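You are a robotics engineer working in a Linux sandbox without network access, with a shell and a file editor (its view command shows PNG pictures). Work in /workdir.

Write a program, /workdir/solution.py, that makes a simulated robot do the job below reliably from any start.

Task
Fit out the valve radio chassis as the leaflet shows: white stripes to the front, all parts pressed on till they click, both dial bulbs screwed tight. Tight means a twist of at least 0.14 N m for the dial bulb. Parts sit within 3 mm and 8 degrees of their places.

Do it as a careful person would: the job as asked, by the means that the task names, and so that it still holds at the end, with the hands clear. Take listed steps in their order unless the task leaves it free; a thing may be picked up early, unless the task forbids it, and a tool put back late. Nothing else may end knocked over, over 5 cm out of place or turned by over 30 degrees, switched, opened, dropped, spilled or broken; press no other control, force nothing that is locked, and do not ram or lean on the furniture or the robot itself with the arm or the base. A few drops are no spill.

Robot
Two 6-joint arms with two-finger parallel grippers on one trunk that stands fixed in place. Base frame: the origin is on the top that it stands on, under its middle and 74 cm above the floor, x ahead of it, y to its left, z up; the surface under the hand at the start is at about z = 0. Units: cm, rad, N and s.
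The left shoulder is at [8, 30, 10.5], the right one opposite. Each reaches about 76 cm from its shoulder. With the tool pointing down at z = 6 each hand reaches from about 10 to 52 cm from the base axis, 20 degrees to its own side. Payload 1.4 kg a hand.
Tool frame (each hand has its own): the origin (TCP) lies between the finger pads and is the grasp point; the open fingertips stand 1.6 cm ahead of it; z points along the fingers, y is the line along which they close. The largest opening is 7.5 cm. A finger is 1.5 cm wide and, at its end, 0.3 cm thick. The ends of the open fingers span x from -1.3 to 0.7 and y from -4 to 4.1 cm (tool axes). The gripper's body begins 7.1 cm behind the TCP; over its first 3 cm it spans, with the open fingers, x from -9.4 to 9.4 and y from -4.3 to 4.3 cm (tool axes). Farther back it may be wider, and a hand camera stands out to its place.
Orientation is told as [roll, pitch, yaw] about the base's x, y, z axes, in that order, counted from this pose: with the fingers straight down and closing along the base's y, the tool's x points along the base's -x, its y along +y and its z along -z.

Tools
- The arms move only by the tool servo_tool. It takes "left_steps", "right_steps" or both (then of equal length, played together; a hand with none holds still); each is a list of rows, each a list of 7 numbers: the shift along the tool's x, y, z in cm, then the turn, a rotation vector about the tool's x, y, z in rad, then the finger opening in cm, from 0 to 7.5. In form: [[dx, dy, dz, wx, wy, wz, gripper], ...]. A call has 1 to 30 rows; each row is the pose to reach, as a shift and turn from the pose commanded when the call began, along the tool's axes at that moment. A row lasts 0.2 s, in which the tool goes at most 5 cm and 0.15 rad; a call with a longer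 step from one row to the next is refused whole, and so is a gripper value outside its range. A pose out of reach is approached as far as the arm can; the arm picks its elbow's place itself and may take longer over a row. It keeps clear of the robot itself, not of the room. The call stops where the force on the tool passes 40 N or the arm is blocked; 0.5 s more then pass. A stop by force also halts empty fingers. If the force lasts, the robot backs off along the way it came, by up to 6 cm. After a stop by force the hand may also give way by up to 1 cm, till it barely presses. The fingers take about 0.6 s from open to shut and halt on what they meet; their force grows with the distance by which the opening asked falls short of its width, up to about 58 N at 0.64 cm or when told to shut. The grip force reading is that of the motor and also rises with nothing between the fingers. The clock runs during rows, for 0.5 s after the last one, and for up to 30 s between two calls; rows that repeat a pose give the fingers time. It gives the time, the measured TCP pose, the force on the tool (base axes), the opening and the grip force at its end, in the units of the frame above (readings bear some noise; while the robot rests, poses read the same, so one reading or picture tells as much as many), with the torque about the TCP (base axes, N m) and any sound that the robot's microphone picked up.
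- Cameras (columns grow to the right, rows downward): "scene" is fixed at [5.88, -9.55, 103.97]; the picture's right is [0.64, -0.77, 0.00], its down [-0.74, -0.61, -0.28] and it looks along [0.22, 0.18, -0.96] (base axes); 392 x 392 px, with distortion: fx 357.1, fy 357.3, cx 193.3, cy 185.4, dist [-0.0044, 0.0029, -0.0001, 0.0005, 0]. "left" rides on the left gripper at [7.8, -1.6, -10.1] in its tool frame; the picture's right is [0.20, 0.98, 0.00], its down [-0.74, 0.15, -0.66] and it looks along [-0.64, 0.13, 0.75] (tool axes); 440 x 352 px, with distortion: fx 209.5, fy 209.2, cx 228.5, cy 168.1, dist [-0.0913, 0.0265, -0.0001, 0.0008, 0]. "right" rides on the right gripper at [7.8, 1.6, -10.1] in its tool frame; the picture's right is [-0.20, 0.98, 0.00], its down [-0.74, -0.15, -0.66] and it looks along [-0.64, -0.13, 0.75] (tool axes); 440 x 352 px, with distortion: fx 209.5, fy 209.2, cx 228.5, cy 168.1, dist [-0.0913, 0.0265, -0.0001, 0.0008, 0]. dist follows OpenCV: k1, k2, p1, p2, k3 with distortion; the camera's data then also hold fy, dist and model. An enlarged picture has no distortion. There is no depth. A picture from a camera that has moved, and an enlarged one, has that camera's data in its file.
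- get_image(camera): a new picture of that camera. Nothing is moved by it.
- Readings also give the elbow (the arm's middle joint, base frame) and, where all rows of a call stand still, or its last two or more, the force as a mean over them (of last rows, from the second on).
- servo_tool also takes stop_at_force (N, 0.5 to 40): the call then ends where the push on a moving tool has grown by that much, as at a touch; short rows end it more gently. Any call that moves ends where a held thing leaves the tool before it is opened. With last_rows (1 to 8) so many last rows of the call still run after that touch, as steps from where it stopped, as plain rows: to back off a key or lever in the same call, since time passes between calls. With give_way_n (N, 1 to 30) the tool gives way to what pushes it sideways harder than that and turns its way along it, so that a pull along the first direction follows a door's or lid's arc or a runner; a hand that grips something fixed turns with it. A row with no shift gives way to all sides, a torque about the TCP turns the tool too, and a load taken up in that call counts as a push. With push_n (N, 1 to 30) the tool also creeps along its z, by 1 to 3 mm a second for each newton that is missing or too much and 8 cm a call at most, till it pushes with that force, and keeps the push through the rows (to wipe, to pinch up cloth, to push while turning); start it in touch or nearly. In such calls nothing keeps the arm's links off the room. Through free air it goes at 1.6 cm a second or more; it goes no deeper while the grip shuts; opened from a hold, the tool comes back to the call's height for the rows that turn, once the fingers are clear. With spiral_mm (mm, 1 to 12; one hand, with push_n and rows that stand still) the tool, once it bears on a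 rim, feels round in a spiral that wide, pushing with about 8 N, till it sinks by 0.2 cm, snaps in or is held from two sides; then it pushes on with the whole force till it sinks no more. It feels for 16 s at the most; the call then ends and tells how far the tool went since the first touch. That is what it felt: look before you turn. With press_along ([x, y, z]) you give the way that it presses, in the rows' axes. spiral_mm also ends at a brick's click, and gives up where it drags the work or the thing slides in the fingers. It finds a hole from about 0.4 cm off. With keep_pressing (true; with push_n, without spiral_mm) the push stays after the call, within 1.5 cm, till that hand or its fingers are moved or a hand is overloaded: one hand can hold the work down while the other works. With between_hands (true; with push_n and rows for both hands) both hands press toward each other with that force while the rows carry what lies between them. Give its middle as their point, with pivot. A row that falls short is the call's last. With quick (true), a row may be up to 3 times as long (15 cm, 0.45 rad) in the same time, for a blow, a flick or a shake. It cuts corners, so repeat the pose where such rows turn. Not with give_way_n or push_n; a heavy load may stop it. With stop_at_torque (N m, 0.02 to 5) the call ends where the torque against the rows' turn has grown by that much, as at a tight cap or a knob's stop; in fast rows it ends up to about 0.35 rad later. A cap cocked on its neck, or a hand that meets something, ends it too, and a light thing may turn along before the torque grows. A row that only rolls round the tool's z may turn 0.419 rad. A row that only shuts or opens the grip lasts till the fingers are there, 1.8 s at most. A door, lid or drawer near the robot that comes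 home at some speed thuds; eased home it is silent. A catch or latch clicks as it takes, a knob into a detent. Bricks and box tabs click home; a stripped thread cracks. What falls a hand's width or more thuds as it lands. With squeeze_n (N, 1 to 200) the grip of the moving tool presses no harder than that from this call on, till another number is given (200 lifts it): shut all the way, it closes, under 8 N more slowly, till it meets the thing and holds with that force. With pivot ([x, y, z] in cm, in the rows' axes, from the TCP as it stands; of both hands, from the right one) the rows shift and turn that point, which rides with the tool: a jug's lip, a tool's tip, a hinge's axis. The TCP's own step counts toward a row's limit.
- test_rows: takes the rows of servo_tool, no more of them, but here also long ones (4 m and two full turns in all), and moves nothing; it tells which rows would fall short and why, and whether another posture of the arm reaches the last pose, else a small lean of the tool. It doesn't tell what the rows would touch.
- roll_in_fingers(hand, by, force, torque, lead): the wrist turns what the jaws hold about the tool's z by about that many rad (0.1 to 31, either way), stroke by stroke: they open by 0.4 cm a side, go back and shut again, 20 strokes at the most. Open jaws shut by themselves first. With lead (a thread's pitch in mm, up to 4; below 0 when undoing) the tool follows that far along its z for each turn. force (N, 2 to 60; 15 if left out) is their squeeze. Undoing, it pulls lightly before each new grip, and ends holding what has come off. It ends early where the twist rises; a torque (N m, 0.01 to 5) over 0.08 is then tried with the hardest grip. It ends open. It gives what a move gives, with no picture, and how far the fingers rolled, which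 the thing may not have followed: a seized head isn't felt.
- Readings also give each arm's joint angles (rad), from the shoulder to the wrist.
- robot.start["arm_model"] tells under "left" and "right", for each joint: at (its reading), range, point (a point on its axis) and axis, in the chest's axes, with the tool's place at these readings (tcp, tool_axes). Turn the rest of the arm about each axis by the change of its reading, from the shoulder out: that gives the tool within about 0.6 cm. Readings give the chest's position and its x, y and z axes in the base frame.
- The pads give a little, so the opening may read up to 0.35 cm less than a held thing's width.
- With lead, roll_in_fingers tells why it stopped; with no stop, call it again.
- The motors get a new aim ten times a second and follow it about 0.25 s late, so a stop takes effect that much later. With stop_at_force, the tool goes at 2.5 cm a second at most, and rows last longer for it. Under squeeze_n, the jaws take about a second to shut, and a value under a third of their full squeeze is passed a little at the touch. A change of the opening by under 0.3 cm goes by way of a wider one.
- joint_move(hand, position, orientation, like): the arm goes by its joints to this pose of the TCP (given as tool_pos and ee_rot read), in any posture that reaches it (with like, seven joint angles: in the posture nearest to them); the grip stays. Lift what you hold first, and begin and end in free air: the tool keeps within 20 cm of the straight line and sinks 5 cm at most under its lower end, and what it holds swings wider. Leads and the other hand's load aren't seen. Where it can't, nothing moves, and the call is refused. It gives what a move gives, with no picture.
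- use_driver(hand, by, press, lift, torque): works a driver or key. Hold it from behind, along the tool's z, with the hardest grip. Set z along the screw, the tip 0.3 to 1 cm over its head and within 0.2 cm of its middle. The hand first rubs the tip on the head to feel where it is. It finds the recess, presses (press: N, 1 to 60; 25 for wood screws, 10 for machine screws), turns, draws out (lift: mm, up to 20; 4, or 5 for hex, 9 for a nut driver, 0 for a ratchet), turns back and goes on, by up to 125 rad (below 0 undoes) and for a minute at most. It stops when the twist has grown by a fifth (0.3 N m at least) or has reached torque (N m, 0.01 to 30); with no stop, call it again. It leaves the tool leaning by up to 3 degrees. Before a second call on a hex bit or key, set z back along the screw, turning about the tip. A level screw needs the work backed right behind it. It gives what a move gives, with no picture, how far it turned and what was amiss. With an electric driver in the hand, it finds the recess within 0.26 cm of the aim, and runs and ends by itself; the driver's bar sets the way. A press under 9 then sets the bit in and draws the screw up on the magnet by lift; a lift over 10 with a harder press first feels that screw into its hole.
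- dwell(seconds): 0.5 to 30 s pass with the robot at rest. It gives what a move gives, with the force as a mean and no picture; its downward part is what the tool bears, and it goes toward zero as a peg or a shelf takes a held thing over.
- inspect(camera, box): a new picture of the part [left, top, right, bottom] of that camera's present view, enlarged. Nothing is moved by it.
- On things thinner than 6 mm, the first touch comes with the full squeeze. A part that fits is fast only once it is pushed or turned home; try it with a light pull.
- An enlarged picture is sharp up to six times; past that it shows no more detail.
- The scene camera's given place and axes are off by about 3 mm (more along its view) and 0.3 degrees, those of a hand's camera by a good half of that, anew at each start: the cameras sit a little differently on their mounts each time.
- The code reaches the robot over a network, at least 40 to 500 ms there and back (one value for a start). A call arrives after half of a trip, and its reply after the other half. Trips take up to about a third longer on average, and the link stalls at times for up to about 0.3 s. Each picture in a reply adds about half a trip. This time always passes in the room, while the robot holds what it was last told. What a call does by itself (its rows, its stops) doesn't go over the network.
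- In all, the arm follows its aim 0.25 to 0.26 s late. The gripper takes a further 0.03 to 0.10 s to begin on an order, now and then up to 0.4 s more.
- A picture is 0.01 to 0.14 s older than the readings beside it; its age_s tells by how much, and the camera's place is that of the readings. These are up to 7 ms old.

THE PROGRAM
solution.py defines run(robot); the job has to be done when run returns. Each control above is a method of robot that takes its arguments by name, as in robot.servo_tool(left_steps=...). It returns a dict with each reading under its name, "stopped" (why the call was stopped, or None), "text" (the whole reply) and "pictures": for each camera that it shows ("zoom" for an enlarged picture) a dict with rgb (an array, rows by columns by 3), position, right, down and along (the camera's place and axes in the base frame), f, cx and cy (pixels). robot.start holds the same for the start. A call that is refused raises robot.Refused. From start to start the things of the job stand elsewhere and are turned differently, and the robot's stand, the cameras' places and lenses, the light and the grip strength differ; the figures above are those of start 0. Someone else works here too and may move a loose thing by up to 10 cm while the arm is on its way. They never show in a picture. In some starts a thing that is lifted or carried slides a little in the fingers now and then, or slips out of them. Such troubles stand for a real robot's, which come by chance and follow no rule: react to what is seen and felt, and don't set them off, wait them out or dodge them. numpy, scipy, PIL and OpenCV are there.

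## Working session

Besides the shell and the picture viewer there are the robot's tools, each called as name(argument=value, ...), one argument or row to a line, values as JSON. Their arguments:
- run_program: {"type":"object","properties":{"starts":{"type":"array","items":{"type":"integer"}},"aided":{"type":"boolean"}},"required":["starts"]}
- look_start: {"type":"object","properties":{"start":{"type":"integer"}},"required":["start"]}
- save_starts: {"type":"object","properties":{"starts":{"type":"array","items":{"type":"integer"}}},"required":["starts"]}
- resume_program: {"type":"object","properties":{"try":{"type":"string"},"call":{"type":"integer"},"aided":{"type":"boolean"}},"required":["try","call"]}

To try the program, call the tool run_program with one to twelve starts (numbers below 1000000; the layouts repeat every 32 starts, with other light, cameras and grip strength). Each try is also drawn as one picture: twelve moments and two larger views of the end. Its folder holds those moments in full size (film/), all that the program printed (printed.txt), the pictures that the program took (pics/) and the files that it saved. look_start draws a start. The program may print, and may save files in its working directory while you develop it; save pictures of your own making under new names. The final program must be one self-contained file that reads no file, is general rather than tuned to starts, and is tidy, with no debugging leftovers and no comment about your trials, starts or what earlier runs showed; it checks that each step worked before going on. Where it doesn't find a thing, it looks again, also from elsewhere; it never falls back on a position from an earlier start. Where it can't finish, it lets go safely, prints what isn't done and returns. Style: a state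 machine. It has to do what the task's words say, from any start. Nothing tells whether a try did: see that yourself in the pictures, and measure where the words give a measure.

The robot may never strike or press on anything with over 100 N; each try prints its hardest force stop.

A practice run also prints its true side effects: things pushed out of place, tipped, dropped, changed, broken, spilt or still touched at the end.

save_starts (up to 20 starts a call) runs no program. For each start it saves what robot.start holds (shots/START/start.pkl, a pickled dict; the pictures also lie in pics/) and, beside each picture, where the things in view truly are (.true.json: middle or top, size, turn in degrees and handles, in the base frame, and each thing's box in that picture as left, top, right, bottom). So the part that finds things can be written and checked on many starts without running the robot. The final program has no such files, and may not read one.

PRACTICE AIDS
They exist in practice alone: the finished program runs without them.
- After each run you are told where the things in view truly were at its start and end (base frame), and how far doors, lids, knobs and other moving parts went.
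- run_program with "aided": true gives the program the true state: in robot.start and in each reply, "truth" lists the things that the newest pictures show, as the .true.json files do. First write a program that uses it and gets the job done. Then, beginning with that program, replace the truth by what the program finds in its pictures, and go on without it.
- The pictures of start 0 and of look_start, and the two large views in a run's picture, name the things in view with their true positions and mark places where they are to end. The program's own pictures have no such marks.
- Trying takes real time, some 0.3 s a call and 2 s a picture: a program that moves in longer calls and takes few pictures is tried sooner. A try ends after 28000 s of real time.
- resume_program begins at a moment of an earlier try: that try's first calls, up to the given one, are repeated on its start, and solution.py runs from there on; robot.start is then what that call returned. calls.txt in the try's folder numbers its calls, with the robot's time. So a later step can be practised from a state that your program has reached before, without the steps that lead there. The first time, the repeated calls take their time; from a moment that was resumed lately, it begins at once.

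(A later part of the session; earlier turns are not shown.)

```bash
cd /workdir && cat src/h_job.py exp/dbg.py
```

```text
# ---------------------------------------------------------------- the job
class State(Enum):
    (FIND_CHASSIS, CALIBRATE, SURVEY, SEARCH, CHOOSE, INSPECT, PLAN, APPROACH, GRIP, CARRY, SET_DOWN, INSERT, PRESS, RELEASE,
     SCREW, CHECK, RECOVER, FINISH, DONE) = range(19)


MOST_TRIES, MOST_MISHAPS, AWKWARD = 12, 60, 12
BULB_GRIP, BULB_SQUEEZE, BULB_TIGHT = 8.25, 42, 0.23


class Task:
    """One place on the chassis that has to be filled."""

    def __init__(self, kind, place):
        self.kind, self.place, self.tries, self.done = kind, place, 0, False


def upward(points):
    return np.c_[points, np.tile(EZ, (len(points), 1))]


class Fitter:
    """The state machine. Each state is the method of its name, and returns the state that comes next."""

    def __init__(self, robot):
        self.robot, self.bench = robot, Bench()
        self.arms = [Arm(robot, side) for side in ("left", "right")]
        self.tasks = [Task(kind, place) for step in STEPS for kind, place in step]
        self.arm, self.views, self.mishaps, self.lost_at = self.arms[0], [], 0, None
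        self.task = self.part = self.course = self.grip_number = self.origin = None
        self.hold = self.first_hold = self.held_width = None
        self.goal = self.plank = None
        self.seated = self.in_the_way = False

    def run(self):
        state = State.FIND_CHASSIS
        while state is not State.DONE:
            try:
                state = getattr(self, state.name.lower())()
            except (Mishap, self.robot.Refused) as mishap:
                print(f"{state.name.lower()}: {mishap}")
                self.mishaps += 1
                state = State.DONE if state is State.FINISH else State.RECOVER if self.mishaps < MOST_MISHAPS else State.FINISH
        for task in self.tasks:
            if not task.done:
                print(f"Not done: the {task.kind.name} at {task.place[:2]} on the chassis.")

    # getting about
    def other(self, arm):
        return self.arms[arm is self.arms[0]]

    def room(self, arm, skip=None):
        other = self.other(arm)
        return Room(self.bench.bulk(skip) + other.bulk(other.parking))

    def plan_for(self, part, seat):
        return Plan(part, seat, self.bench, {arm: self.room(arm, part) for arm in self.arms})

    def travel(self, arm, goal, room, load=NO_LOAD):
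        """Moves an arm along a clear way; tells whether there was one."""
        way = route(arm, room, goal, arm.width, load)
        if way is not None:
            self.arm = arm
            arm.follow(*way)
            if not arm.aim_known:
                arm.renew_aim()
        return way is not None

    def park(self, arm):
        other = self.other(arm)
        return arm.parked() or self.travel(arm, arm.parking, Room(self.bench.bulk() + other.bulk(other.joints)))

    def go(self, arm, goal):
        return self.park(self.other(arm)) and self.travel(arm, goal, self.room(arm))

    def look_out(self, arms, spots, needs, near, skip=None):
        """Takes a camera to where it best shows the spots that need looking at. Tells how well it shows each."""
        offers, solids = [], self.bench.solids(skip)
        for arm in arms:
            ease = arm.novelty * (1 if self.other(arm).parked() else 0.6)
            ease = ease / (1 + 0.1 * np.linalg.norm((arm.lookouts - arm.joints) * JOINT_COSTS, axis=1))
            worth = np.concatenate([arm.sight(q, spots, near) @ needs for q in np.array_split(arm.lookouts, 1 + len(spots) // 80)])
            best = np.argsort(-worth * ease)[:300]
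            best = best[arm.clearance(self.room(arm), arm.lookouts[best], 7.5).min(1) > 1.6][:10 + 1500 // len(spots)]
            eyes = (arm.hand(arm.lookouts[best]) @ CAMERA_MOUNT[arm.side])[:, :3, 3]
            for k, eye, seen in zip(best, eyes, arm.sight(arm.lookouts[best], spots, near)):
                seen[seen > 0] *= ~solids.hide(eye, spots[seen > 0, :3] + 0.2 * spots[seen > 0, 3:6])
                offers.append((seen @ needs * ease[k], arm, arm.lookouts[k], seen))
        for _, arm, q, seen in sorted(offers, key=lambda offer: -offer[0])[:6]:
            arm.novelty *= 1 - 0.8 * np.exp(-(((arm.lookouts - q) * JOINT_COSTS) ** 2).sum(1) / 0.5)
            if self.go(arm, q):
                return seen
        raise Mishap("no way to a place to look from")

    def come_down(self, q, opening):
        """Lowers the open hand around a thing, and stops if it lands on something."""
        arm = self.arm
        rungs = way_out(arm, self.room(arm), q, opening)[0][::-1]
        arm.follow(rungs[:1], 0.4, opening, rest=1)
        arm.settle(arm.hand(rungs[0]), within=0.15, tries=2)
        for pair in zip(rungs, rungs[1:]):
            arm.glide(np.linspace(*pair, 4), 0.2)
            if arm.hand()[2, 3] > arm.hand(pair[1])[2, 3] + 0.9:
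                raise Mishap("the hand met something on its way down")
        arm.settle(arm.hand(q), tries=3)

    def let_go(self, opening):
        """Opens the hand a little, raises it clear and opens it wide."""
        arm = self.arm
        arm.follow([arm.joints], 0.2)
        arm.grip(opening)
        self.hold = None
        rungs = way_out(arm, self.room(arm), arm.joints, opening)[0]
        arm.glide(dense(rungs, 0.01), 0.22)
        arm.grip(7.5)
        if not arm.aim_known:
            arm.renew_aim()

    # seeing
    def take_in(self, shape, fit, T, view, blockers, own=np.zeros((6, 6))):
        """Shares out between a thing's pose and the hand's what a picture shows them to be off. Gives the thing's pose."""
        arm = self.arm
        if fit.surprise > 3:
            arm.distrust(min(0.01 * fit.surprise ** 2, 0.5))
        fit = fit_shape(shape, fit.T, [view], arm.uncertainty(T[:3, 3]) + own, (3, 2), blockers, T)
        T = arm.learn(fit, T, own)
        arm.aimed(view)
        return T

    def blockers(self, skip=None, chassis=True):
        if self.hold is not None:
            self.part.T = self.arm.hand() @ self.hold
        return self.bench.solids(skip, chassis)

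    def sight_chassis(self, view, reach=40):
        """Learns from the chassis in a picture where the hand truly is; tells whether it was seen."""
        T, blockers = self.bench.chassis, self.blockers(chassis=False)
        fit = search_shape(CHASSIS, [T], view, 3 * self.arm.uncertainty(T[:3, 3]), reach, blockers, T)
        fit.surprise *= np.sqrt(3)
        seen = fit.score > 0.3 and fit.count > 100 and fit.surprise < 30 * fit.score - 5
        if seen:
            self.take_in(CHASSIS, fit, T, view, blockers)
        return seen

    def follow_chassis(self):
        """Looks whether the chassis has been moved, and with it what is fitted; tells whether it was seen."""
        view, old = self.arm.look(), self.bench.chassis
        if self.sight_chassis(view, 50):
            return True
        guesses = [old @ pose(rot_z(turn), place) for place in grid(-10, 10, -10, 10, 5) for turn in (-0.2, -0.07, 0.07, 0.2)]
        own, blockers = spread((9, 9, 0.01), (0.001, 0.001, 0.3)), self.part.kind.shape.solids.at(self.part.T)
        fit = search_shape(CHASSIS, guesses, view, own + self.arm.uncertainty(old[:3, 3]), 35, blockers, level=DECK, tries=8)
        if fit.score > 0.3 and fit.count > 150:
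            self.bench.chassis = self.take_in(CHASSIS, fit, old, view, blockers, own)
            for part in self.bench.parts:
                part.T = self.bench.chassis @ inv(old) @ part.T if part.fitted else part.T
        return self.bench.chassis is not old

    def sight_thing(self, thing, view, own, reach):
        """Finds a part or a plank near where it is thought to be; tells whether it was seen."""
        shape, blockers = thing.kind.shape, self.blockers(thing)
        prior = 2 * self.arm.uncertainty(thing.T[:3, 3]) + own
        pixels = min(reach * view.focal[0] / np.linalg.norm(thing.T[:3, 3] - view.camera[:3, 3]), 90)
        fit = search_shape(shape, [thing.T], view, prior, pixels, blockers, thing.T, count=300)
        seen = fit.score > 0.22 and fit.count > 40 and fit.surprise < 7
        if seen:
            thing.T = self.take_in(shape, fit, thing.T, view, blockers, own)
        return seen

    def refresh(self, view, point):
        """Corrects the places of the loose things about a point."""
        for thing in self.bench.things(self.part):
            if not thing.fitted and Room(placed(thing.kind.bulk, shifted(thing.T, 30 * EZ))).clearance(np.r_[point + 30 * EZ, 0], 12) < 11:
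                prior = spread((0.6, 0.6, 0.02), (0.002, 0.002, 0.01 if thing in self.bench.furniture or thing.upright() else 0.1))
                fit = fit_shape(thing.kind.shape, thing.T, [view], prior, (9, 6, 4, 3, 2), self.blockers(thing), count=200)
                if fit.score > 0.25 and fit.count > 40:
                    thing.T = fit.T

    def sight_load(self, view):
        """Sees how the part sits in the fingers, which may not be as it did."""
        kind, hand, blockers = self.part.kind, self.arm.hand(), self.blockers(self.part)
        T = hand @ self.first_hold
        about = lever(T[:3, 3] - hand[:3, 3])
        firm = about @ spread((0.15, 0.15, 0.15), (0.015, 0.03, 0.015), hand[:3, :3]) @ about.T + spread(0, (0, 0, 0.04), T[:3, :3])
        fit = fit_shape(kind.shape, hand @ self.hold, [view], firm, (10, 6, 4, 3, 2), blockers, T, 300)
        if fit.score < 0.3 or fit.surprise > 3.5:
            guesses = [hand @ pose(rot_y(turn)) @ self.hold for turn in (0, -0.15, 0.15, -0.3, 0.3, -0.5, 0.5)]
            slid = search_shape(kind.shape, guesses, view, 25 * firm, 60, blockers, T, tries=4, count=300)
            if slid.score > max(fit.score + 0.05, 0.2):
                fit, self.first_hold = slid, inv(hand) @ slid.T
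        if fit.score > 0.15:
            self.hold = inv(hand) @ fit.T

    def sight_goal(self):
        """Looks at the held part and at where it is to go."""
        arm, kind = self.arm, self.part.kind
        points = np.vstack([apply(arm.hand() @ self.hold, [(0, 0, -kind.tail), (0, 0, min(kind.top, 4))]), self.target()[:3, 3]])
        view = arm.look(points, 3.8 if self.seated else 6.5)
        if self.plank:
            seen = self.sight_thing(self.plank, view, spread((0.4, 0.4, 0.02), (0.002, 0.002, 0.015)), 1.5)
        else:
            seen = not self.seated or self.sight_chassis(view)
        self.sight_load(view)
        return seen

    def forget_part(self, near):
        """The part is not where it was thought to be."""
        self.bench.parts.remove(self.part)
        self.part, self.hold, self.lost_at = None, None, near
        return State.SEARCH

    # moving what is held
    def seat(self):
        return self.bench.chassis @ pose(p=self.task.place)

    def base(self):
        return self.plank.T if self.plank else self.bench.chassis if self.seated else np.eye(4)

    def target(self, height=0.0):
        return shifted(self.base() @ self.goal, height * EZ)

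    def height(self):
        """How far the held part is above its goal."""
        return (self.arm.hand() @ self.hold)[2, 3] - self.target()[2, 3]

    def lower(self, height, speed=0.1, push=0.0):
        arm = self.arm
        path = arm.solve(blend(arm.hand(), self.target(height) @ inv(self.hold), np.linspace(0, 1, 7)))[0]
        arm.glide(path, speed, push, self.target()[:3, 3], rest=1)

    def align(self, height):
        self.lower(height)
        self.arm.settle(self.target(height) @ inv(self.hold), self.target(height - self.part.kind.tail)[:3, 3], 0.05)

    def stir(self, height, radius):
        """Feels for the holes in a circle while pressing lightly."""
        phase = np.linspace(0, 4 * np.pi, 29)
        swell = np.minimum(np.minimum(phase, phase[::-1]) / 2, 1)
        turns = 0.4 * radius * swell * np.sin(1.5 * phase) * (self.part.kind.turns < AZIMUTHS)
        shifts = radius * swell[:, None] * rot_z(phase)[:, :, 0]
        path = self.arm.solve(self.target(height) @ pose(rot_z(turns), shifts) @ inv(self.hold))[0]
        self.arm.trace(path, 1.5, self.target()[:3, 3])

    # the states
    def find_chassis(self):
        for arm in self.arms:
            self.park(arm)
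        fit = seek_chassis(View(self.robot.get_image(camera="scene")["pictures"]["scene"]))
        spots = upward(grid(15, 40, -30, 55, 4, DECK))
        needs = np.ones(len(spots))
        for _ in range(8):
            if fit.score > 0.38 and fit.count > 150:
                self.bench.chassis = fit.T
                return State.CALIBRATE
            needs *= 1 - 0.8 * self.look_out(self.arms, spots, needs, 35)
            fit = seek_chassis(self.arm.look())
        return State.FINISH

    def calibrate(self):
        spots, self.views = upward(apply(self.bench.chassis, grid(-8, 8, -14, 14, 4, SOCKET_TOP))), []
        for arm in self.arms:
            nears = [30, 20, 15]
            for _ in range(6):
                if nears:
                    self.look_out([arm], spots, np.ones(len(spots)), nears[0])
                    view = arm.look()
                    if self.sight_chassis(view, 70 if len(nears) == 3 else 50):
                        self.views.append((arm, view))
                        nears.pop(0)
            if len(nears) == 3:
                raise Mishap(f"the {arm.side} hand doesn't see the chassis")
        return State.SURVEY

    def survey(self):
        bench = self.bench
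        spots = upward(bench.cells(3))
        needs = np.ones(len(spots))
        for _ in range(13):
            needs *= 1 - 0.85 * self.look_out(self.arms, spots, needs, 32)
            self.views.append((self.arm, self.arm.look()))
            self.sight_chassis(self.views[-1][1])
            self.views[-1][1].maps = None
        for arm in self.arms:
            arm.gain[:] = white_balance([view for owner, view in self.views if owner is arm], bench)
        views, self.views = [view for _, view in self.views], []
        for kind in FURNITURE:
            bench.furniture.append(Thing(kind, seek_furniture(kind, views, bench)))
        seek_parts(views, bench)
        bench.surveyed = True
        return State.SEARCH

    def search(self):
        bench = self.bench
        spots = upward(bench.cells(3))
        needs = np.ones(len(spots))
        if self.lost_at is not None:
            needs = 0.01 + np.exp(-(np.linalg.norm(spots[:, :2] - self.lost_at[:2], axis=1) / 11) ** 2)
        for _ in range(12):
            if not any(map(bench.missing, KIT)):
                break
            needs *= 1 - 0.8 * self.look_out(self.arms, spots, needs, 24)
            view = self.arm.look()
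            self.sight_chassis(view)
            seek_parts([view], bench, anywhere=True, least=0.2)
        else:
            bench.mistakes = []
        self.lost_at = None
        return State.CHOOSE

    def choose(self):
        uncovered = [task.place[:2] for task in self.tasks if not task.done and task.kind is not CAN]
        for task in self.tasks:
            if not task.done and task.tries < MOST_TRIES and not (task.kind is CAN and task.place[:2] in uncovered):
< truncated lines 316-357 >
... part.stripe_seen or not part.upright():
                break
        return State.PLAN

    def plan(self):
        part, seat, parts = self.part, None if self.in_the_way else self.seat(), self.bench.parts
        self.course = self.plan_for(part, seat)
        if self.course.cost > AWKWARD and not self.in_the_way:
            gaps = {other: np.linalg.norm(other.middle() - [part.middle(), seat[:3, 3]], axis=1).min() for other in parts}
            near = [other for other in sorted(parts, key=gaps.get) if other is not part and not other.fitted and gaps[other] < 14]
            for other in near[:3]:
                parts.remove(other)
                eased = self.plan_for(part, seat).cost < self.course.cost - 4
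                parts.append(other)
                if eased and self.plan_for(other, None).cost < AWKWARD:
                    self.part, self.in_the_way = other, True
                    return State.INSPECT
        return State.APPROACH

    def approach(self):
        part, grips = self.part, self.course.grips
        for arm, number in self.course.picks():
            rungs, room = way_out(arm, self.room(arm), arm.solve(part.T @ grips.tools[number])[0], grips.openings[number])
            if room > -0.15 and self.go(arm, rungs[-1]):
                break
        else:
            self.task.tries += 2
            raise Mishap(f"no way to take hold of the {part.kind.name}")
        self.grip_number, before = number, part.T
        view = arm.look(part.ends(), part.kind.radius + 2.0)
        if not self.sight_thing(part, view, resting(part.T, 0.2), 2.0) or arm.solve(part.T @ grips.tools[number])[1] < -0.01:
            return State.CHOOSE
        return State.GRIP

    def grip(self):
        arm, part, grips, number = self.arm, self.part, self.course.grips, self.grip_number
        self.come_down(arm.solve(part.T @ grips.tools[number])[0], grips.openings[number])
        hold = inv(arm.hand()) @ part.T
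        arm.grip(0.0)
        if abs(arm.width + 0.12 - grips.widths[number]) > (0.45 if number < len(grips.exact) else 1.5):
            raise Mishap(f"the fingers don't have the {part.kind.name} as they should")
        self.hold = self.first_hold = shifted(hold, -apply(hold, grips.pinches[number])[1] * EY)
        self.origin, self.held_width = part.T, arm.width
        arm.glide(arm.solve(shifted(arm.hand(), np.outer(np.linspace(0, part.kind.tail + 0.9, 6), EZ)))[0], 0.15)
        return State.CARRY

    def carry(self):
        arm, kind = self.arm, self.part.kind
        room, load = self.room(arm, self.part), moved_balls(self.hold, kind.balls)
        goals = self.course.goals(arm, self.grip_number) if self.task.tries < MOST_TRIES else []
        for T, self.seated, self.plank in goals + [(self.origin, False, None)]:
            self.goal = inv(self.base()) @ T
            heights = (kind.rise if self.seated else kind.tail) + np.array([1.2, 0.8, 0.4])
            q, margins = arm.solve(shifted(T, np.outer(np.r_[heights, 0], EZ)) @ inv(self.hold))
            if margins[2:].min() > -0.005 and self.travel(arm, q[np.argmax(margins > min(0.01, margins[2] - 1e-6))], room, load):
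                return State.INSERT if self.seated or self.plank else State.SET_DOWN
        raise Mishap(f"no way to carry the {kind.name}")

    def set_down(self):
        if not self.plank:
            self.sight_goal()
            self.align(0.5)
        for depth in (0.3, 0.7, 1.1, 1.5, 1.9):
            self.lower(-depth, 0.06)
            if self.height() > 0.3 - depth:
                break
        return State.RELEASE

    def insert(self):
        arm, kind = self.arm, self.part.kind
        rise, entry = (kind.rise, kind.entry) if self.seated else (kind.tail, kind.tail)
        if not self.sight_goal() and not (self.seated and self.follow_chassis() and self.sight_goal()):
            raise Mishap(f"the place for the {kind.name} doesn't show")
        arm.snapped = False
        if rise > entry + 1:
            self.align(rise + 0.3)
            self.sight_goal()
            self.align(rise + 0.3)
        for radius in (0.18, 0.35, 0.5):
            self.align(entry + 0.25)
            self.sight_goal()
            self.align(entry + 0.25)
            self.lower(entry - 0.65, 0.04, 1.5)
            caught = entry - (0.16 if kind is BULB else 0.3)
            if self.height() > caught or kind is BULB:
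                self.stir(entry - 0.65, radius)
            if self.height() < caught or arm.snapped:
                return State.PRESS if self.seated and kind is not BULB else State.RELEASE if self.seated else State.SET_DOWN
        raise Mishap(f"the {kind.name} doesn't go in")

    def press(self):
        arm = self.arm
        for push in (3, 8, 13, 17, 21, 25):
            if not arm.snapped:
                q = arm.solve(self.target(max(self.height() - 0.4, -0.2)) @ inv(self.hold))[0]
                arm.follow([q + arm.give(q, self.target()[:3, 3], push)], 0.2, rest=2)
        return State.RELEASE

    def release(self):
        part = self.part
        part.T = self.target(max(self.height(), 0) if self.seated and not self.arm.snapped else 0)
        self.let_go(self.held_width + FINGER_PLAY)
        if not self.seated:
            return State.CHOOSE
        return State.SCREW if part.kind is BULB else State.CHECK

    def screw(self):
        seat, turns, offers = self.seat(), np.arange(-2 * np.pi, 2 * np.pi, 0.1), []
        tools = pose(rot_z(-turns) @ TOOL_DOWN, seat[:3, 3] * (1, 1, 0) + BULB_GRIP * EZ)
        for arm in self.arms:
            q, margin = arm.solve(tools)
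            free = (margin > 0.04) & (arm.clearance(self.room(arm, self.part), q, 2.6).min(-1) > 0.3)
            for run in np.split(np.arange(len(turns)), np.flatnonzero(np.diff(free)) + 1):
                if free[run[0]] and len(run) > 5:
                    offers.append((min(len(run), 30) + 5 * (arm is self.arm), arm, tools[run[max(len(run) - 30, 0) // 2:][:30]]))
        if not offers:
            raise Mishap("no room to turn the dial bulb")
        _, arm, tools = max(offers, key=lambda offer: offer[0])
        if not self.go(arm, way_out(arm, self.room(arm), arm.solve(tools[0])[0], 2.6)[0][-1]):
            raise Mishap("no way to the dial bulb")
        view = arm.look(self.part.ends(), 4.0)
        if not self.sight_chassis(view) or not self.sits(view, 0.7):
            return State.CHOOSE
        self.come_down(arm.solve(tools[0])[0], 2.6)
        for _ in range(int(260 / len(tools)) + 3):
            arm.grip(0.0, BULB_SQUEEZE)
            if not 1.1 < arm.width < 1.52:
                raise Mishap("the fingers don't have the dial bulb as they should")
            tight = 0
            for piece in np.array_split(np.arange(1, len(tools)), len(tools) // 8 + 1):
                arm.glide(arm.solve(tools[piece[0] - 1:piece[-1] + 1])[0], 0.9, 2.0, seat[:3, 3], rest=2)
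                tight = tight + 1 if arm.twist > BULB_TIGHT else 0
                if tight == 2:
                    arm.snapped, self.part.T = True, shifted(seat, -0.2 * EZ)
                    self.let_go(2.6)
                    return State.CHECK
            arm.grip(2.6)
            arm.glide(arm.solve(tools[::-1])[0], 1.0)
            arm.settle(tools[0], within=0.08)
        raise Mishap("the dial bulb doesn't get tight")

    def sits(self, view, within):
        """Whether a picture shows the part on its seat, no higher than so much."""
        part, seat = self.part, self.seat()
        fit = fit_shape(part.kind.shape, part.T, [view], spread((0.05, 0.05, 0.3), 0.03), (8, 5, 3, 2), self.blockers(part), count=300)
        return fit.score > 0.15 and fit.T[2, 3] - seat[2, 3] < within

    def check(self):
        view = self.arm.look(self.part.ends(), 4.0)
        self.sight_chassis(view)
        if self.sits(view, 0.3) and self.arm.snapped:
            self.task.done = self.part.fitted = True
        return State.CHOOSE

    def recover(self):
        arm = self.arm
        if not self.bench.surveyed:
            self.bench.furniture = []
            return State.FIND_CHASSIS
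        arm.play([arm.aim] * 2)
        if self.hold is not None and abs(arm.width - self.held_width) < 0.8:
            self.task.tries += 2
            arm.follow(ladder(arm, arm.joints, np.zeros(3))[:3], 0.2)
            return State.CARRY
        dropped = self.hold is not None
        self.let_go(max(arm.width + 0.6, min(self.held_width or 0, 4)))
        return self.forget_part(arm.hand()[:3, 3]) if dropped else State.CHOOSE

    def finish(self):
        for arm in sorted(self.arms, key=lambda arm: arm is not self.arm):
            self.park(arm)
        return State.DONE


def run(robot):
    Fitter(robot).run()


# ---- development logging
import pickle,time,sys
np.set_printoptions(precision=2,suppress=True,linewidth=190)
OUT=open('out.txt','w',buffering=1); LOGF=open('log.pk','wb'); NOW=dict(clock=0,n=0,state='',view=None,truth=None,call=0)
def say(*a): print(*a,file=OUT)
def dump(**d): pickle.dump(d,LOGF); LOGF.flush()
def deg(d): return np.asarray(d)*[1,1,1,57.3,57.3,57.3]
def snapshot(f):
    b=f.bench
    return dict(chassis=b.chassis,furniture=[(FURNITURE.index(t.kind),t.T) for t in b.furniture],parts=[(t.kind.name,t.T,t.fitted) for t in b.parts],
                arms=[dict(errors=a.errors,doubt=a.doubt,joints=a.joints,gain=a.gain,width=a.width) for a in f.arms])
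def flush_view():
    if NOW['view']:
        v,d=NOW['view']; NOW['view']=None
        dump(name=d.pop('state'),png=cv2.imencode('.png',v.rgb)[1],camera=v.camera,focal=v.focal,centre=v.centre,dist=v.dist,blockers=v.blockers.bodies,gain=v.gain,**d)
class Spy:
    def __init__(s,robot): s.robot=robot; s.start=robot.start; s.Refused=robot.Refused
    def __getattr__(s,name):
        def call(**kw):
            flush_view(); r=getattr(s.robot,name)(**kw); NOW['call']+=1; NOW['clock']=r.get('clock',NOW['clock'])
            if name in('get_image','inspect'): NOW['truth']=r.get('truth')
            extra=[l for l in r['text'].split('\n') if l and not l.startswith(('clock','left_','right_','chest','pictur','left joints','right joints','truth'))] if name not in('get_image','inspect','test_rows') else 0
            if 'left_joint angles' in r: dump(name='call',call=NOW['call'],what=name,state=NOW['state'],kw=kw,r={k:v for k,v in r.items() if k not in('pictures','truth','text')})
            if extra: say('      !',NOW['clock'],extra)
            return r
        return call
_look=Arm.look
def look(s,*a,**k):
    v=_look(s,*a,**k); NOW['n']+=1; NOW['view']=(v,dict(state=NOW['state'],n=NOW['n'],side=s.side,joints=s.joints,truth=NOW['truth'],fits=[])); return v
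Arm.look=look
_learn=Arm.learn
def learn(s,fit,T,*a):
    say('      learn %.2f n%d s%.1f'%(fit.score,fit.count,fit.surprise),deg(difference(fit.T,T))); return _learn(s,fit,T,*a)
Arm.learn=learn
_route=route
def route(arm,room,goal,*a):
    r=_route(arm,room,goal,*a)
    if r is None: say('      no route',arm.side,arm.joints,goal); dump(name='noroute',side=arm.side,joints=arm.joints,goal=goal,args=a,errors=arm.errors,room=room.__dict__)
    return r
_sc=Fitter.sight_chassis
def sc(s,*a,**k):
    r=_sc(s,*a,**k)
    if not r: say('      chassis not seen, view',NOW['n'])
    return r
Fitter.sight_chassis=sc
def tilt(T): return np.degrees([np.arctan2(T[1,0],T[0,0]),np.arccos(np.clip(T[2,2],-1,1))])
def wrap(cls,name,after):
    f=getattr(cls,name)
    def g(s,*a,**k):
        r=f(s,*a,**k); after(s,r,*a,**k); return r
    setattr(cls,name,g)
def off(s):
    d=deg(difference(s.arm.hand()@s.hold,s.target())); return 'off %s F %s w %.2f'%(d,s.arm.force,s.arm.width)
wrap(Fitter,'lower',lambda s,r,*a,**k: say('    lower',np.array(a),off(s)) if len(a)>1 else 0)
wrap(Fitter,'align',lambda s,r,*a: say('    align',np.array(a),off(s)))
wrap(Fitter,'stir',lambda s,r,*a: say('    stir',np.array(a),off(s)))
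wrap(Fitter,'sight_load',lambda s,r,v: (say('    load',deg(difference(s.hold,s.first_hold))),NOW['view'] and NOW['view'][1]['fits'].append((s.part.kind.name,s.arm.hand()@s.hold))))
wrap(Fitter,'sight_thing',lambda s,r,t,*a: (say('    thing',t.kind.name,r,t.T[:3,3],tilt(t.T)),NOW['view'] and NOW['view'][1]['fits'].append((t.kind.name,t.T))))
wrap(Fitter,'sight_chassis',lambda s,r,*a: NOW['view'] and NOW['view'][1]['fits'].append(('chassis',s.bench.chassis)))
wrap(Fitter,'follow_chassis',lambda s,r: say('    follow chassis',r,s.bench.chassis[:3,3]))
wrap(Fitter,'sits',lambda s,r,v,w: (say('    sits',r),NOW['view'] and NOW['view'][1]['fits'].append((s.part.kind.name,s.part.T))))
wrap(Fitter,'plan_for',lambda s,r,part,seat: say('    plan',part.kind.name,'cost %.2f'%r.cost,'stops' if r.stops else 'direct',len(r.starts.cost),len(r.seats.cost)))
wrap(Fitter,'approach',lambda s,r: say('    pick',s.arm.side,s.grip_number,'of',len(s.course.grips.exact),'z',(s.part.T@s.course.grips.tools[s.grip_number])[:3,2]))
wrap(Fitter,'carry',lambda s,r: say('    goal',s.seated,s.plank and s.plank.kind.name,s.target()[:3,3],tilt(s.target()),'q',s.arm.joints))
wrap(Fitter,'come_down',lambda s,r,q,o: say('    down',deg(difference(s.arm.hand(),s.arm.hand(q))),s.arm.force))
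wrap(Fitter,'press',lambda s,r: say('    pressed',s.arm.snapped,off(s)))
wrap(Fitter,'check',lambda s,r: say('    DONE' if s.task.done else '    FAILED',s.task.kind.name))
wrap(Fitter,'survey',lambda s,r: [say('    found',t.kind.name,t.T[:3,3],tilt(t.T)) for t in s.bench.things()])
wrap(Arm,'grip',lambda s,r,*a: say('    grip',a,s.width))
wrap(Arm,'glide',lambda s,r,path,speed,push=0,*a,**k: say('    twist %.2f'%s.twist,'z %.2f'%s.hand()[2,3]) if NOW['state']=='screw' and push else 0)
_fit_shape=fit_shape
def fit_shape(shape,*a,**k):
    r=_fit_shape(shape,*a,**k); who=sys._getframe(1).f_code.co_name
    if who in('sight_load','sits'): say('      %s %.2f n%d s%.1f'%(who,r.score,r.count,r.surprise),deg(difference(r.T,a[0])))
    return r
_search_shape=search_shape
def search_shape(shape,*a,**k):
    r=_search_shape(shape,*a,**k); who=sys._getframe(1).f_code.co_name
    if who!='sight_chassis' or r.score<.33 or r.surprise>2.3: say('      search %s %.2f n%d s%.1f'%(who,r.score,r.count,r.surprise),'view',NOW['n'])
    return r
_stripe_turn=stripe_turn
def stripe_turn(*a):
    r=_stripe_turn(*a); say('    stripe',r,'view',NOW['n']); return r
def spy_state(name):
    f=getattr(Fitter,name)
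    def g(s):
        NOW['state']=name; task=getattr(s,'task',None)
        say('%s %s t%.0f call %d view %d cpu %.0f'%(name.upper(),task.kind.name if task else '',NOW['clock'],NOW['call'],NOW['n'],time.process_time()))
        if name in('choose','finish','search'): flush_view(); dump(name='snap',state=name,call=NOW['call'],**snapshot(s))
        try: return f(s)
        except Exception as e: say('   ##',repr(e)); raise
    setattr(Fitter,name,g)
for st in State:
    if hasattr(Fitter,st.name.lower()): spy_state(st.name.lower())
def run(robot):
    try: Fitter(Spy(robot)).run()
    finally: flush_view()
MOST_MISHAPS=8
```

```bash
cd /workdir && sed -n 308,362p src/h_job.py; cat src/e_paths.py src/f_bench.py
```

```text
            bench.mistakes = []
        self.lost_at = None
        return State.CHOOSE

    def choose(self):
        uncovered = [task.place[:2] for task in self.tasks if not task.done and task.kind is not CAN]
        for task in self.tasks:
            if not task.done and task.tries < MOST_TRIES and not (task.kind is CAN and task.place[:2] in uncovered):
                break
        else:
            return State.FINISH
        if task is not self.task:
            for arm in self.arms:
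                arm.novelty[:] = 1
        self.task, self.in_the_way = task, False
        task.tries += 1
        loose = [part for part in self.bench.parts if part.kind is task.kind and not part.fitted]
        if not loose:
            task.tries += 3
            return State.SEARCH
        self.part = min(loose, key=lambda part: np.linalg.norm(part.middle() - self.seat()[:3, 3]))
        return State.INSPECT

    def inspect(self):
        part, kind = self.part, self.part.kind
        spots = upward(part.ends() + kind.radius * EZ)
        if kind.stripe is not None and part.upright():
            turned = part.T @ pose(rot_z(np.arange(12) * np.pi / 6))
            spots = np.c_[apply(turned, kind.stripe[1, :3])[:, 0], turned[:, :3, :3] @ kind.stripe[1, 3:]]
        needs, misses, part.stripe_seen = np.ones(len(spots)), 0, False
        for look in range(6):
            needs *= 1 - 0.9 * np.minimum(2 * self.look_out(self.arms, spots, needs, 20, part), 1)
            arm, blockers = self.arm, self.blockers(part)
            wide = arm.look()
            self.sight_chassis(wide)
            view = arm.look(part.ends(), kind.radius + 2.5)
            fit = locate(part, view, blockers, arm.uncertainty(part.T[:3, 3]))
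            if fit.score < 0.2:
                misses += 1
                if misses == 2:
                    self.bench.mistakes.append((kind, part.middle()))
                    return self.forget_part(part.middle())
                continue
            part.T = levelled(kind, fit.T)
            turn = stripe_turn(part, view, blockers) if kind.stripe is not None and part.upright() else None
            if turn is not None:
                part.T, part.stripe_seen = part.T @ pose(rot_z(turn)), True
            self.sight_thing(part, view, resting(part.T, 1.0), 0.3)
            self.refresh(arm.aimed(wide), part.middle())
            if kind.stripe is None or part.stripe_seen or not part.upright():
                break
        return State.PLAN

    def plan(self):
        part, seat, parts = self.part, None if self.in_the_way else self.seat(), self.bench.parts


# ---------------------------------------------------------------- ways through the room
TRAVEL_GAP, TRAVEL_HEIGHT = 1.5, 6.0
JOINT_COSTS = np.array([1.0, 1.0, 0.8, 0.6, 0.6, 0.4])


def ladder(arm, q, pivot):
    """Joint angles that raise a point of the hand step by step, the hand leaning out as little as its wrist allows."""
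    T = arm.hand(q)
    point = apply(T, pivot)
    out = np.array([np.cos(q[0]), np.sin(q[0]), 0])
    leans, shifts = (g.ravel() for g in np.meshgrid(np.arange(0, 1.3, 0.03), [0, 1.5, 4, 8, -1.5, -4, -8]))
    leaning = pose(rot(np.outer(leans, np.cross(out, EZ))), point + np.outer(shifts, out)) @ shifted(T, -point)
    rungs = [q]
    for height in np.arange(1.0, 25.0, 1.5):
        options, margins = arm.solve(shifted(leaning, height * EZ))
        costs = np.where((margins > 0.02) & (np.abs(options - rungs[-1]).max(1) < 0.6), leans + 0.15 * np.abs(shifts), np.inf)
        if np.isinf(costs.min()):
            break
        rungs.append(options[np.argmin(costs)])
    return np.array(rungs)


def way_out(arm, room, q, opening):
    """The rungs that raise the hand from around a thing till it is clear, open or shut; and the least room on the way."""
    rungs = ladder(arm, q, np.zeros(3))
    narrow, shut, wide = (arm.clearance(room, rungs, width).min(-1) for width in (opening, 0.0, 7.5))
    clear = np.minimum(np.minimum(shut, wide), 1.2)
    count = max(np.argmax(clear) + 1, 3)
    return rungs[:count], min(narrow[1:count].min(initial=9), clear.max() - 0.6)


def route(arm, room, goal, opening, load=NO_LOAD):
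    """A clear path of joint angles from where the arm is to a goal, with a speed for each point; None if there is none."""
    def gaps(path):
        return arm.clearance(room, path, opening, load).min(-1)

    def lowest(path):
        balls = arm.balls(path, opening, load)
        return (balls[..., 2] - balls[..., 3]).min(-1)

    held = moved_balls(arm.hand(), load)
    pivot = load[np.argmin(held[:, 2]), :3] if len(load) else np.zeros(3)
    up, down = ladder(arm, arm.joints, pivot), ladder(arm, goal, pivot)
    rng = np.random.default_rng(0)
    for extra in (0, 60, 200):
        shares = rng.uniform(-0.1, 1.1, (extra + 12, 6))
        shares[:12] = np.repeat(np.linspace(0, 1, 4), 3)[:, None]
        vias = arm.joints + shares * (goal - arm.joints)
        vias[:, 1:4] = np.tile([(-0.3, 1.7, 0.9), (-0.5, 1.5, 1.2), (0.1, 1.2, 0.9)], (len(vias) // 3 + 1, 1))[:len(vias)]
        vias[12:] = np.clip(vias[12:] + rng.normal(0, 0.35, (extra, 6)), JOINT_LOW + 0.1, JOINT_HIGH - 0.1)
        nodes = np.vstack([up, down, vias])
        room_at, height = gaps(nodes), lowest(nodes)
        lengths = np.linalg.norm((nodes[:, None] - nodes) * JOINT_COSTS, axis=2)
        tools = forward(arm.side, nodes)[:, :3, 3]
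        short = (np.linalg.norm(tools[:, None] - tools, axis=2) < 6) & (lengths < 0.3)
        wanted = TRAVEL_GAP if extra < 200 else 0.5
        free = (room_at >= wanted) & (height >= TRAVEL_HEIGHT)
        needs = np.where(short, np.minimum(np.minimum.outer(room_at, room_at) - 0.1, wanted), wanted)
        usable = np.outer(free, free) | (short & (needs > 0))
        for first, count in ((0, len(up)), (len(up), len(down))):
            k = np.arange(first, first + count - 1)
            needs[k, k + 1] = needs[k + 1, k] = min(room_at[first] - 0.15, 0.15)
            usable[k, k + 1] = usable[k + 1, k] = True
        lengths = np.where(usable, lengths + 0.01 + 0.3 * lengths * np.exp(-np.minimum.outer(room_at, room_at)), 0)
        checked = set()
        for _ in range(80):
            cost, previous = dijkstra(lengths, indices=len(up), return_predecessors=True)
            if np.isinf(cost[0]):
                break
            way = [0]
            while way[-1] != len(up):
                way.append(previous[way[-1]])
            for a, b in zip(way, way[1:]):
                if (a, b) not in checked:
                    between = dense(nodes[[a, b]])
                    if gaps(between).min() < needs[a, b] or (not short[a, b] and free[a] and lowest(between).min() < TRAVEL_HEIGHT - 1):
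                        lengths[a, b] = lengths[b, a] = 0
                        break
                    checked.add((a, b))
            else:
                path = dense(nodes[way])[1:]
                return path, np.clip(gaps(path) / 2.5, 0.25, 1.0)
    return None


# ---------------------------------------------------------------- what is known of the bench
TRUNK = [post_at(0, 0, 5.2, 0, 8), post_at(0, 0, 3.5, 0, 90)]
ARM_PLATES = [block_at(base - (4.0, 10.0, 0), base + (4.0, 10.0, 0.4)) for base in ARM_BASE.values()]
ROBOT_SOLIDS = Solids([hull_planes(np.vstack([r * circle(8) + (x, y, z) for z in (0, top)]))
                       for x, y, r, top in ((0, 0, 5.2, 8), (0, 0, 2.5, 90), (6, 30, 4.5, 14), (6, -30, 4.5, 14))])


class Thing:
    def __init__(self, kind, T):
        self.kind, self.T, self.fitted, self.stripe_seen = kind, T, False, False

    def middle(self):
        return apply(self.T, self.kind.middle)

    def upright(self):
        return self.T[2, 2] > 0.8

    def ends(self):
        return apply(self.T, [(0, 0, -self.kind.tail), (0, 0, self.kind.top)])


class Bench:
    def __init__(self):
        self.chassis, self.furniture, self.parts, self.mistakes, self.surveyed = None, [], [], [], False

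    def things(self, skip=None):
        return [thing for thing in self.furniture + self.parts if thing is not skip]

    def bulk(self, skip=None):
        bulk = TRUNK + ARM_PLATES + [piece for thing in self.things(skip) for piece in placed(thing.kind.bulk, thing.T)]
        if not self.surveyed:
            bulk.append(block_at((-40, -120, -20), (90, 120, 13)))
        if self.chassis is None:
            return bulk + [block_at((50, -120, 0), (90, 120, 30))]
        if not self.furniture:
            bulk += [piece for kind in FURNITURE for piece in placed(kind.bulk, self.chassis @ kind.usual)]
        beyond = [block_at((42, -120, 0), (60, 120, 90)), block_at((-16, -110, 0), (20, -51, 6)), block_at((-25, 42, 0), (42, 90, 3.0))]
        return bulk + placed(CHASSIS_BULK + beyond, self.chassis)

    def solids(self, skip=None, chassis=True):
        solids = ROBOT_SOLIDS + CHASSIS.solids.at(self.chassis) if chassis and self.chassis is not None else ROBOT_SOLIDS
        return Solids(solids.bodies + [body for thing in self.things(skip) for body in thing.kind.shape.solids.at(thing.T).bodies])

    def level(self, points, rim=0.0):
        """The height of the ground at these points, with the tops taken so much wider than they are."""
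        heights = np.zeros(len(points))
        for T, (length, width, z) in [(self.chassis, (10.4, 16.4, DECK))] + [(f.T, f.kind.top) for f in self.furniture if f.kind.top]:
            heights[(np.abs(apply(inv(T), points)[:, :2]) < (length + rim, width + rim)).all(1)] = z
        return heights

    def within(self, points):
        """Whether points lie on the part of the mat where the kit is laid out."""
        x, y = apply(inv(self.chassis), points)[:, :2].T
        return (points[:, 0] > -9) & (x < 41) & (y > -53) & (y < 42)

    def cells(self, step):
        """Points all over the open bench."""
        cells = apply(self.chassis, grid(-40, 40, -51, 38, step, 1.0))
        cells[:, 2] += self.level(cells)
        taken = Room(TRUNK + [post_at(*base[:2], 6.0, 0, 14) for base in ARM_BASE.values()]
                     + [piece for f in FURNITURE[:2] for piece in placed([block_at((0, -21, 0), (30, 21, 9))], self.chassis @ f.usual)])
        return cells[self.within(cells) & (taken.clearance(np.c_[cells, np.zeros(len(cells))]) > 0)]

    def free_for(self, kind, poses):
        """Whether such a part could be at these poses: nothing else is there, nor was it looked for there in vain."""
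        bulk = TRUNK + placed(CHASSIS_BULK, self.chassis) + [piece for other in self.things() for piece in placed(other.kind.bulk, other.T)]
        bulk += [post_at(x, y, 1.5, 0, 20) for other, (x, y, _) in self.mistakes if other is kind]
        return Room(bulk).clearance(moved_balls(poses, np.array([(0, 0, kind.top / 2, 0.0)])))[:, 0] > 0.3

    def missing(self, kind):
        return KIT.count(kind) - sum(part.kind is kind for part in self.parts)


# ---------------------------------------------------------------- finding things in pictures
def seek_chassis(view):
    """The best match for the chassis anywhere before the robot."""
    places = grid(12, 44, -44, 60, 8)
    places = places[view.shows(places + DECK * EZ)]
    if not len(places):
        return Fit(np.eye(4))
    scale = view.focal[0] / np.linalg.norm(places - view.camera[:3, 3], axis=1).mean()
    guesses = [pose(rot_z(yaw), place) for place in places for yaw in (-0.15, -0.05, 0.05, 0.15)]
    fit = search_shape(CHASSIS, guesses, view, spread((9, 9, 0.3), (0.01, 0.01, 0.2)), np.clip(5 * scale, 15, 35), level=DECK, tries=6)
    fit.T = pose(rot_z(np.arctan2(fit.T[1, 0], fit.T[0, 0])), fit.T[:3, 3] * (1, 1, 0))
    return fit


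def seek_furniture(kind, views, bench):
    """Where a piece of furniture stands: first by its colours, then by its edges."""
    T, rng, blockers = bench.chassis @ kind.usual, np.random.default_rng(0), bench.solids()
    seen = [view.spot_matches(kind.shape.spots, T[None], blockers)[1].sum() for view in views]
    views = [views[k] for k in np.argsort(seen)[::-1][:8]]
    for size in (4.0, 2.0, 1.0, 0.5):
        steps = np.vstack([np.zeros(3), size * rng.normal(size=(250, 3))])
        poses = T @ pose(rot_z(0.02 * steps[:, 2]), steps * (1, 1, 0))
        matches, weights = np.concatenate([view.spot_matches(kind.shape.spots, poses, Solids()) for view in views], -1)
        T = poses[np.argmax((matches * weights).sum(1) / (weights.sum(1) + 10))]
    return fit_shape(kind.shape, T, views, spread((0.7, 0.7, 0.01), (0.001, 0.001, 0.02)), (8, 5, 3, 2), blockers, count=200).T


def white_balance(views, bench):
    """The gains at which one camera shows the mat in its usual colour."""
    cells, blockers = bench.cells(2), bench.solids()
    cells = cells[bench.level(cells) == 0] * (1, 1, 0)
    colours = np.vstack([sample(view.rgb, view.project(cells)[0][None])[0][view.shows(cells, 4, blockers)] for view in views])
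    ratios = colours / (colours.mean(1, keepdims=True) + 1) - np.array(MAT) / np.mean(MAT)
    colours = colours[np.abs(ratios).max(1) < 0.1]
    return (MAT / np.median(colours, 0)).astype(np.float32) if len(colours) > 30 else np.ones(3, np.float32)


def hunches(kind, view, bench, blockers, rests):
    """Poses at which a picture has the colours of such a part: for each of a few places, the likeliest ways to lie."""
    pixels = 2.0 * np.argwhere(view.paint(kind.colour)[::2, ::2] > 0.45)[:, ::-1]
    poses, ways = [np.zeros((0, 4, 4))], [np.zeros(0)]
    for way, (level, upright) in enumerate(rests if len(pixels) else []):
        rest = kind.rests(upright)
        height = level + apply(rest[0], kind.middle)[2]
        points = np.unique(np.rint(view.on_level(pixels, height) / 0.5), axis=0) * 0.5 * (1, 1, 0) + height * EZ
        points = points[bench.within(points)]
        points = points[(bench.level(points, 0.5) == min(level, DECK)) | (bench.level(points, -0.5) == min(level, DECK))]
        points = points[::len(points) // 1500 + 1]
        points = points[view.shows(points, 4, blockers)]
        points = points[::len(points) * len(rest) // 5000 + 1] * (1, 1, 0) + level * EZ
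        poses.append(shifted(rest, points[:, None]).reshape(-1, 4, 4))
        ways.append(np.tile(100 * way + np.arange(len(rest)) // 4, len(points)))
    poses, ways, chosen = np.concatenate(poses), np.concatenate(ways), []
    if len(poses):
        scores = colour_share(kind, poses, [view])
        centres = apply(poses, kind.middle)[:, 0]
        for _ in range(KIT.count(kind) + 2):
            near = np.flatnonzero((np.linalg.norm(centres - centres[np.argmax(scores)], axis=1) < 3.0) & (scores > 0.2))
            order = near[np.argsort(-scores[near])]
            chosen += list(poses[order[np.sort(np.unique(ways[order], return_index=True)[1])[:6]]])
            scores[near] = 0
    return chosen


def colour_share(kind, poses, views, blockers=None):
    """For each pose: how far the pictures have the part's colours there, and others round about."""
    total, seen = 0.0, 1.0
    size = np.hypot(kind.radius, max(kind.middle[2], kind.top - kind.middle[2])) + 0.5
    for view in views:
        matches, weights = view.spot_matches(kind.shape.spots, poses, blockers)
        centres, depth = view.project(apply(poses, kind.middle)[:, 0])
        ring = centres[:, None] + (size * view.focal[0] / np.maximum(depth, 1))[:, None, None] * circle(12)[:, :2]
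        halo = sample(view.paint(kind.colour), ring).mean(1, keepdims=True)
        total, seen = total + ((matches - 0.7 * halo) * weights).sum(1), seen + weights.sum(1)
    return total / seen


def resting(T, shift, tilt=0.02):
    """The covariance of a part that rests on something, known to so many centimetres."""
    turn = 0.3 * shift if abs(T[2, 2]) < 0.9 else 0.6 * shift
    return spread((shift, shift, 0.1 + 3 * tilt), (tilt, tilt, turn))


def appraise(kind, fit, view, blockers):
    """Makes a fit's score count the part's colours too; tells what share of it is in sight."""
    matches, weights = view.spot_matches(kind.shape.spots, fit.T[None], blockers)
    facing = view.facing(kind.shape.spots, fit.T[None])
    fit.score *= min(1.3 * (matches * weights).sum() / (weights.sum() + 0.3), 1.0)
    return weights.sum() / (facing[facing > 0.2].sum() + 1e-6)


def confirm(kind, T, views, blockers):
    """Fits a part to the pictures that show it best, and scores how far they bear it out."""
    middle = apply(T, kind.middle)
    views = [view for view in views if view.shows(middle[None], 12, blockers)[0]]
    views = sorted(views, key=lambda view: np.linalg.norm(view.camera[:3, 3] - middle) ** 2 / (view.camera[2, 3] - middle[2]))
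    steps, weights, scores = [np.zeros(6)], [0.3], [1e-3]
    for view in views[:3]:
        fit = fit_shape(kind.shape, T, [view], resting(T, 0.5, 0.02 if T[2, 2] > 0.9 else 0.06), (5, 3, 2), blockers, count=150)
        weights.append(appraise(kind, fit, view, blockers) ** 2)
        steps.append(difference(fit.T, T))
        scores.append(fit.score)
        if sum(weights) > 0.9 and max(scores) < 0.05:
            break
    return Fit(nudged(T, np.average(steps, 0, np.multiply(weights, np.square(scores)))), score=np.average(scores, 0, weights))


def candidates(kind, views, bench, anywhere):
    """Fits of a kind of part to the pictures, where such parts are usually laid out or anywhere."""
    blockers, (plank, rests) = bench.solids(), USUAL[kind]
    if anywhere:
        rests = [(level, upright) for level in (0.0, BOARD_TOP, DECK, SOCKET_TOP) for upright in (True, False)[kind.holes[0] is BOARD:]]
    guesses = [T for thing in bench.furniture if thing.kind in (plank, kind.holes[0]) for T in thing.T @ pose(p=SLOTS)]
    guesses = np.array(guesses + [T for view in views for T in hunches(kind, view, bench, blockers, rests)]).reshape(-1, 4, 4)
    if not len(guesses):
        return []
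    shares, middles = colour_share(kind, guesses, views, blockers), apply(guesses, kind.middle)[:, 0]
    shares[~bench.free_for(kind, guesses)] = -1
    found, wanted = [], bench.missing(kind)
    while shares.max() > 0.05 and len(found) < wanted + 4 and sum(fit.score > 0.3 for fit in found) < wanted:
        near = np.flatnonzero(np.linalg.norm(middles - middles[np.argmax(shares)], axis=1) < 3.0)
        tried = []
        for T in guesses[near[np.argsort(-shares[near])]]:
            if len(tried) < 4 and all(abs(T[2, 3] - U[2, 3]) > 0.3 or T[:3, 2] @ U[:3, 2] < 0.8 for U in tried):
                tried.append(T)
        found.append(max((confirm(kind, T, views, blockers) for T in tried), key=lambda fit: fit.score))
        shares[near] = -1
    return found


def seek_parts(views, bench, anywhere=False, least=0.13):
    """Adds to the bench the missing parts that the pictures show; kinds that look alike compete for a place."""
    for group in ALIKE:
        found = [(kind, fit) for kind in filter(bench.missing, group) for fit in candidates(kind, views, bench, anywhere)]
        for kind, fit in sorted(found, key=lambda pair: -pair[1].score):
            if fit.score > least and bench.missing(kind) and bench.free_for(kind, fit.T[None])[0]:
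                bench.parts.append(Thing(kind, fit.T))


def levelled(kind, T):
    """The same pose of a lying part, turned about its axis as its symmetry allows till its x points down."""
    if T[2, 2] > 0.8:
        return T
    turn = np.arctan2(-T[2, 1], -T[2, 0])
    return T @ pose(rot_z(np.pi * np.rint(turn / np.pi) if kind.turns == 2 else turn))


def locate(part, view, blockers, doubt):
    """Finds a part in a close picture: as it is thought to lie or, failing that, in any other way about there."""
    kind, T, fits = part.kind, part.T, []
    reach = min(1.6 * view.focal[0] / np.linalg.norm(part.middle() - view.camera[:3, 3]), 90)
    spot = part.middle() * (1, 1, 0) + max(part.ends()[:, 2].min() - (0 if part.upright() else kind.lying[2, 3]), 0) * EZ
    turned = [T] if part.upright() else list(shifted(pose(rot_z(np.arange(24) * np.pi / 12)) @ shifted(T, -part.middle()), part.middle()))
    for guesses, tilt in ((turned, 0.02), (turned + list(shifted(kind.rests(not part.upright()), spot)), 0.2)):
        fits.append(search_shape(kind.shape, guesses, view, doubt + resting(T, 0.8, tilt), reach, blockers, tries=4, count=300))
        appraise(kind, fits[-1], view, blockers)
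        if fits[-1].score > 0.35:
            break
    return max(fits, key=lambda fit: fit.score)


def stripe_turn(part, view, blockers):
    """By how much the stripe of a standing part is turned from where it is thought to be; None if it doesn't show."""
    turns = np.arange(120) * np.pi / 60
    poses, spots = part.T @ pose(rot_z(turns)), part.kind.stripe
    points = apply(poses, spots[:, :3])
    seen = view.shows(points.reshape(-1, 3), 4, blockers).reshape(len(turns), -1) & (view.facing(spots, poses) > 0.2)
    white = (sample(view.rgb, view.project(points)[0]) * view.gain).min(-1)
    steps = white - np.maximum(np.roll(white, 7, 0), np.roll(white, -7, 0))
    votes = np.where(seen.sum(1) >= 2, np.where(seen, steps, np.inf).min(1), 0)
    votes = sum(np.roll(votes, k) for k in (-1, 0, 1)) / 3
    return turns[np.argmax(votes)] if votes.max() > 30 else None
```

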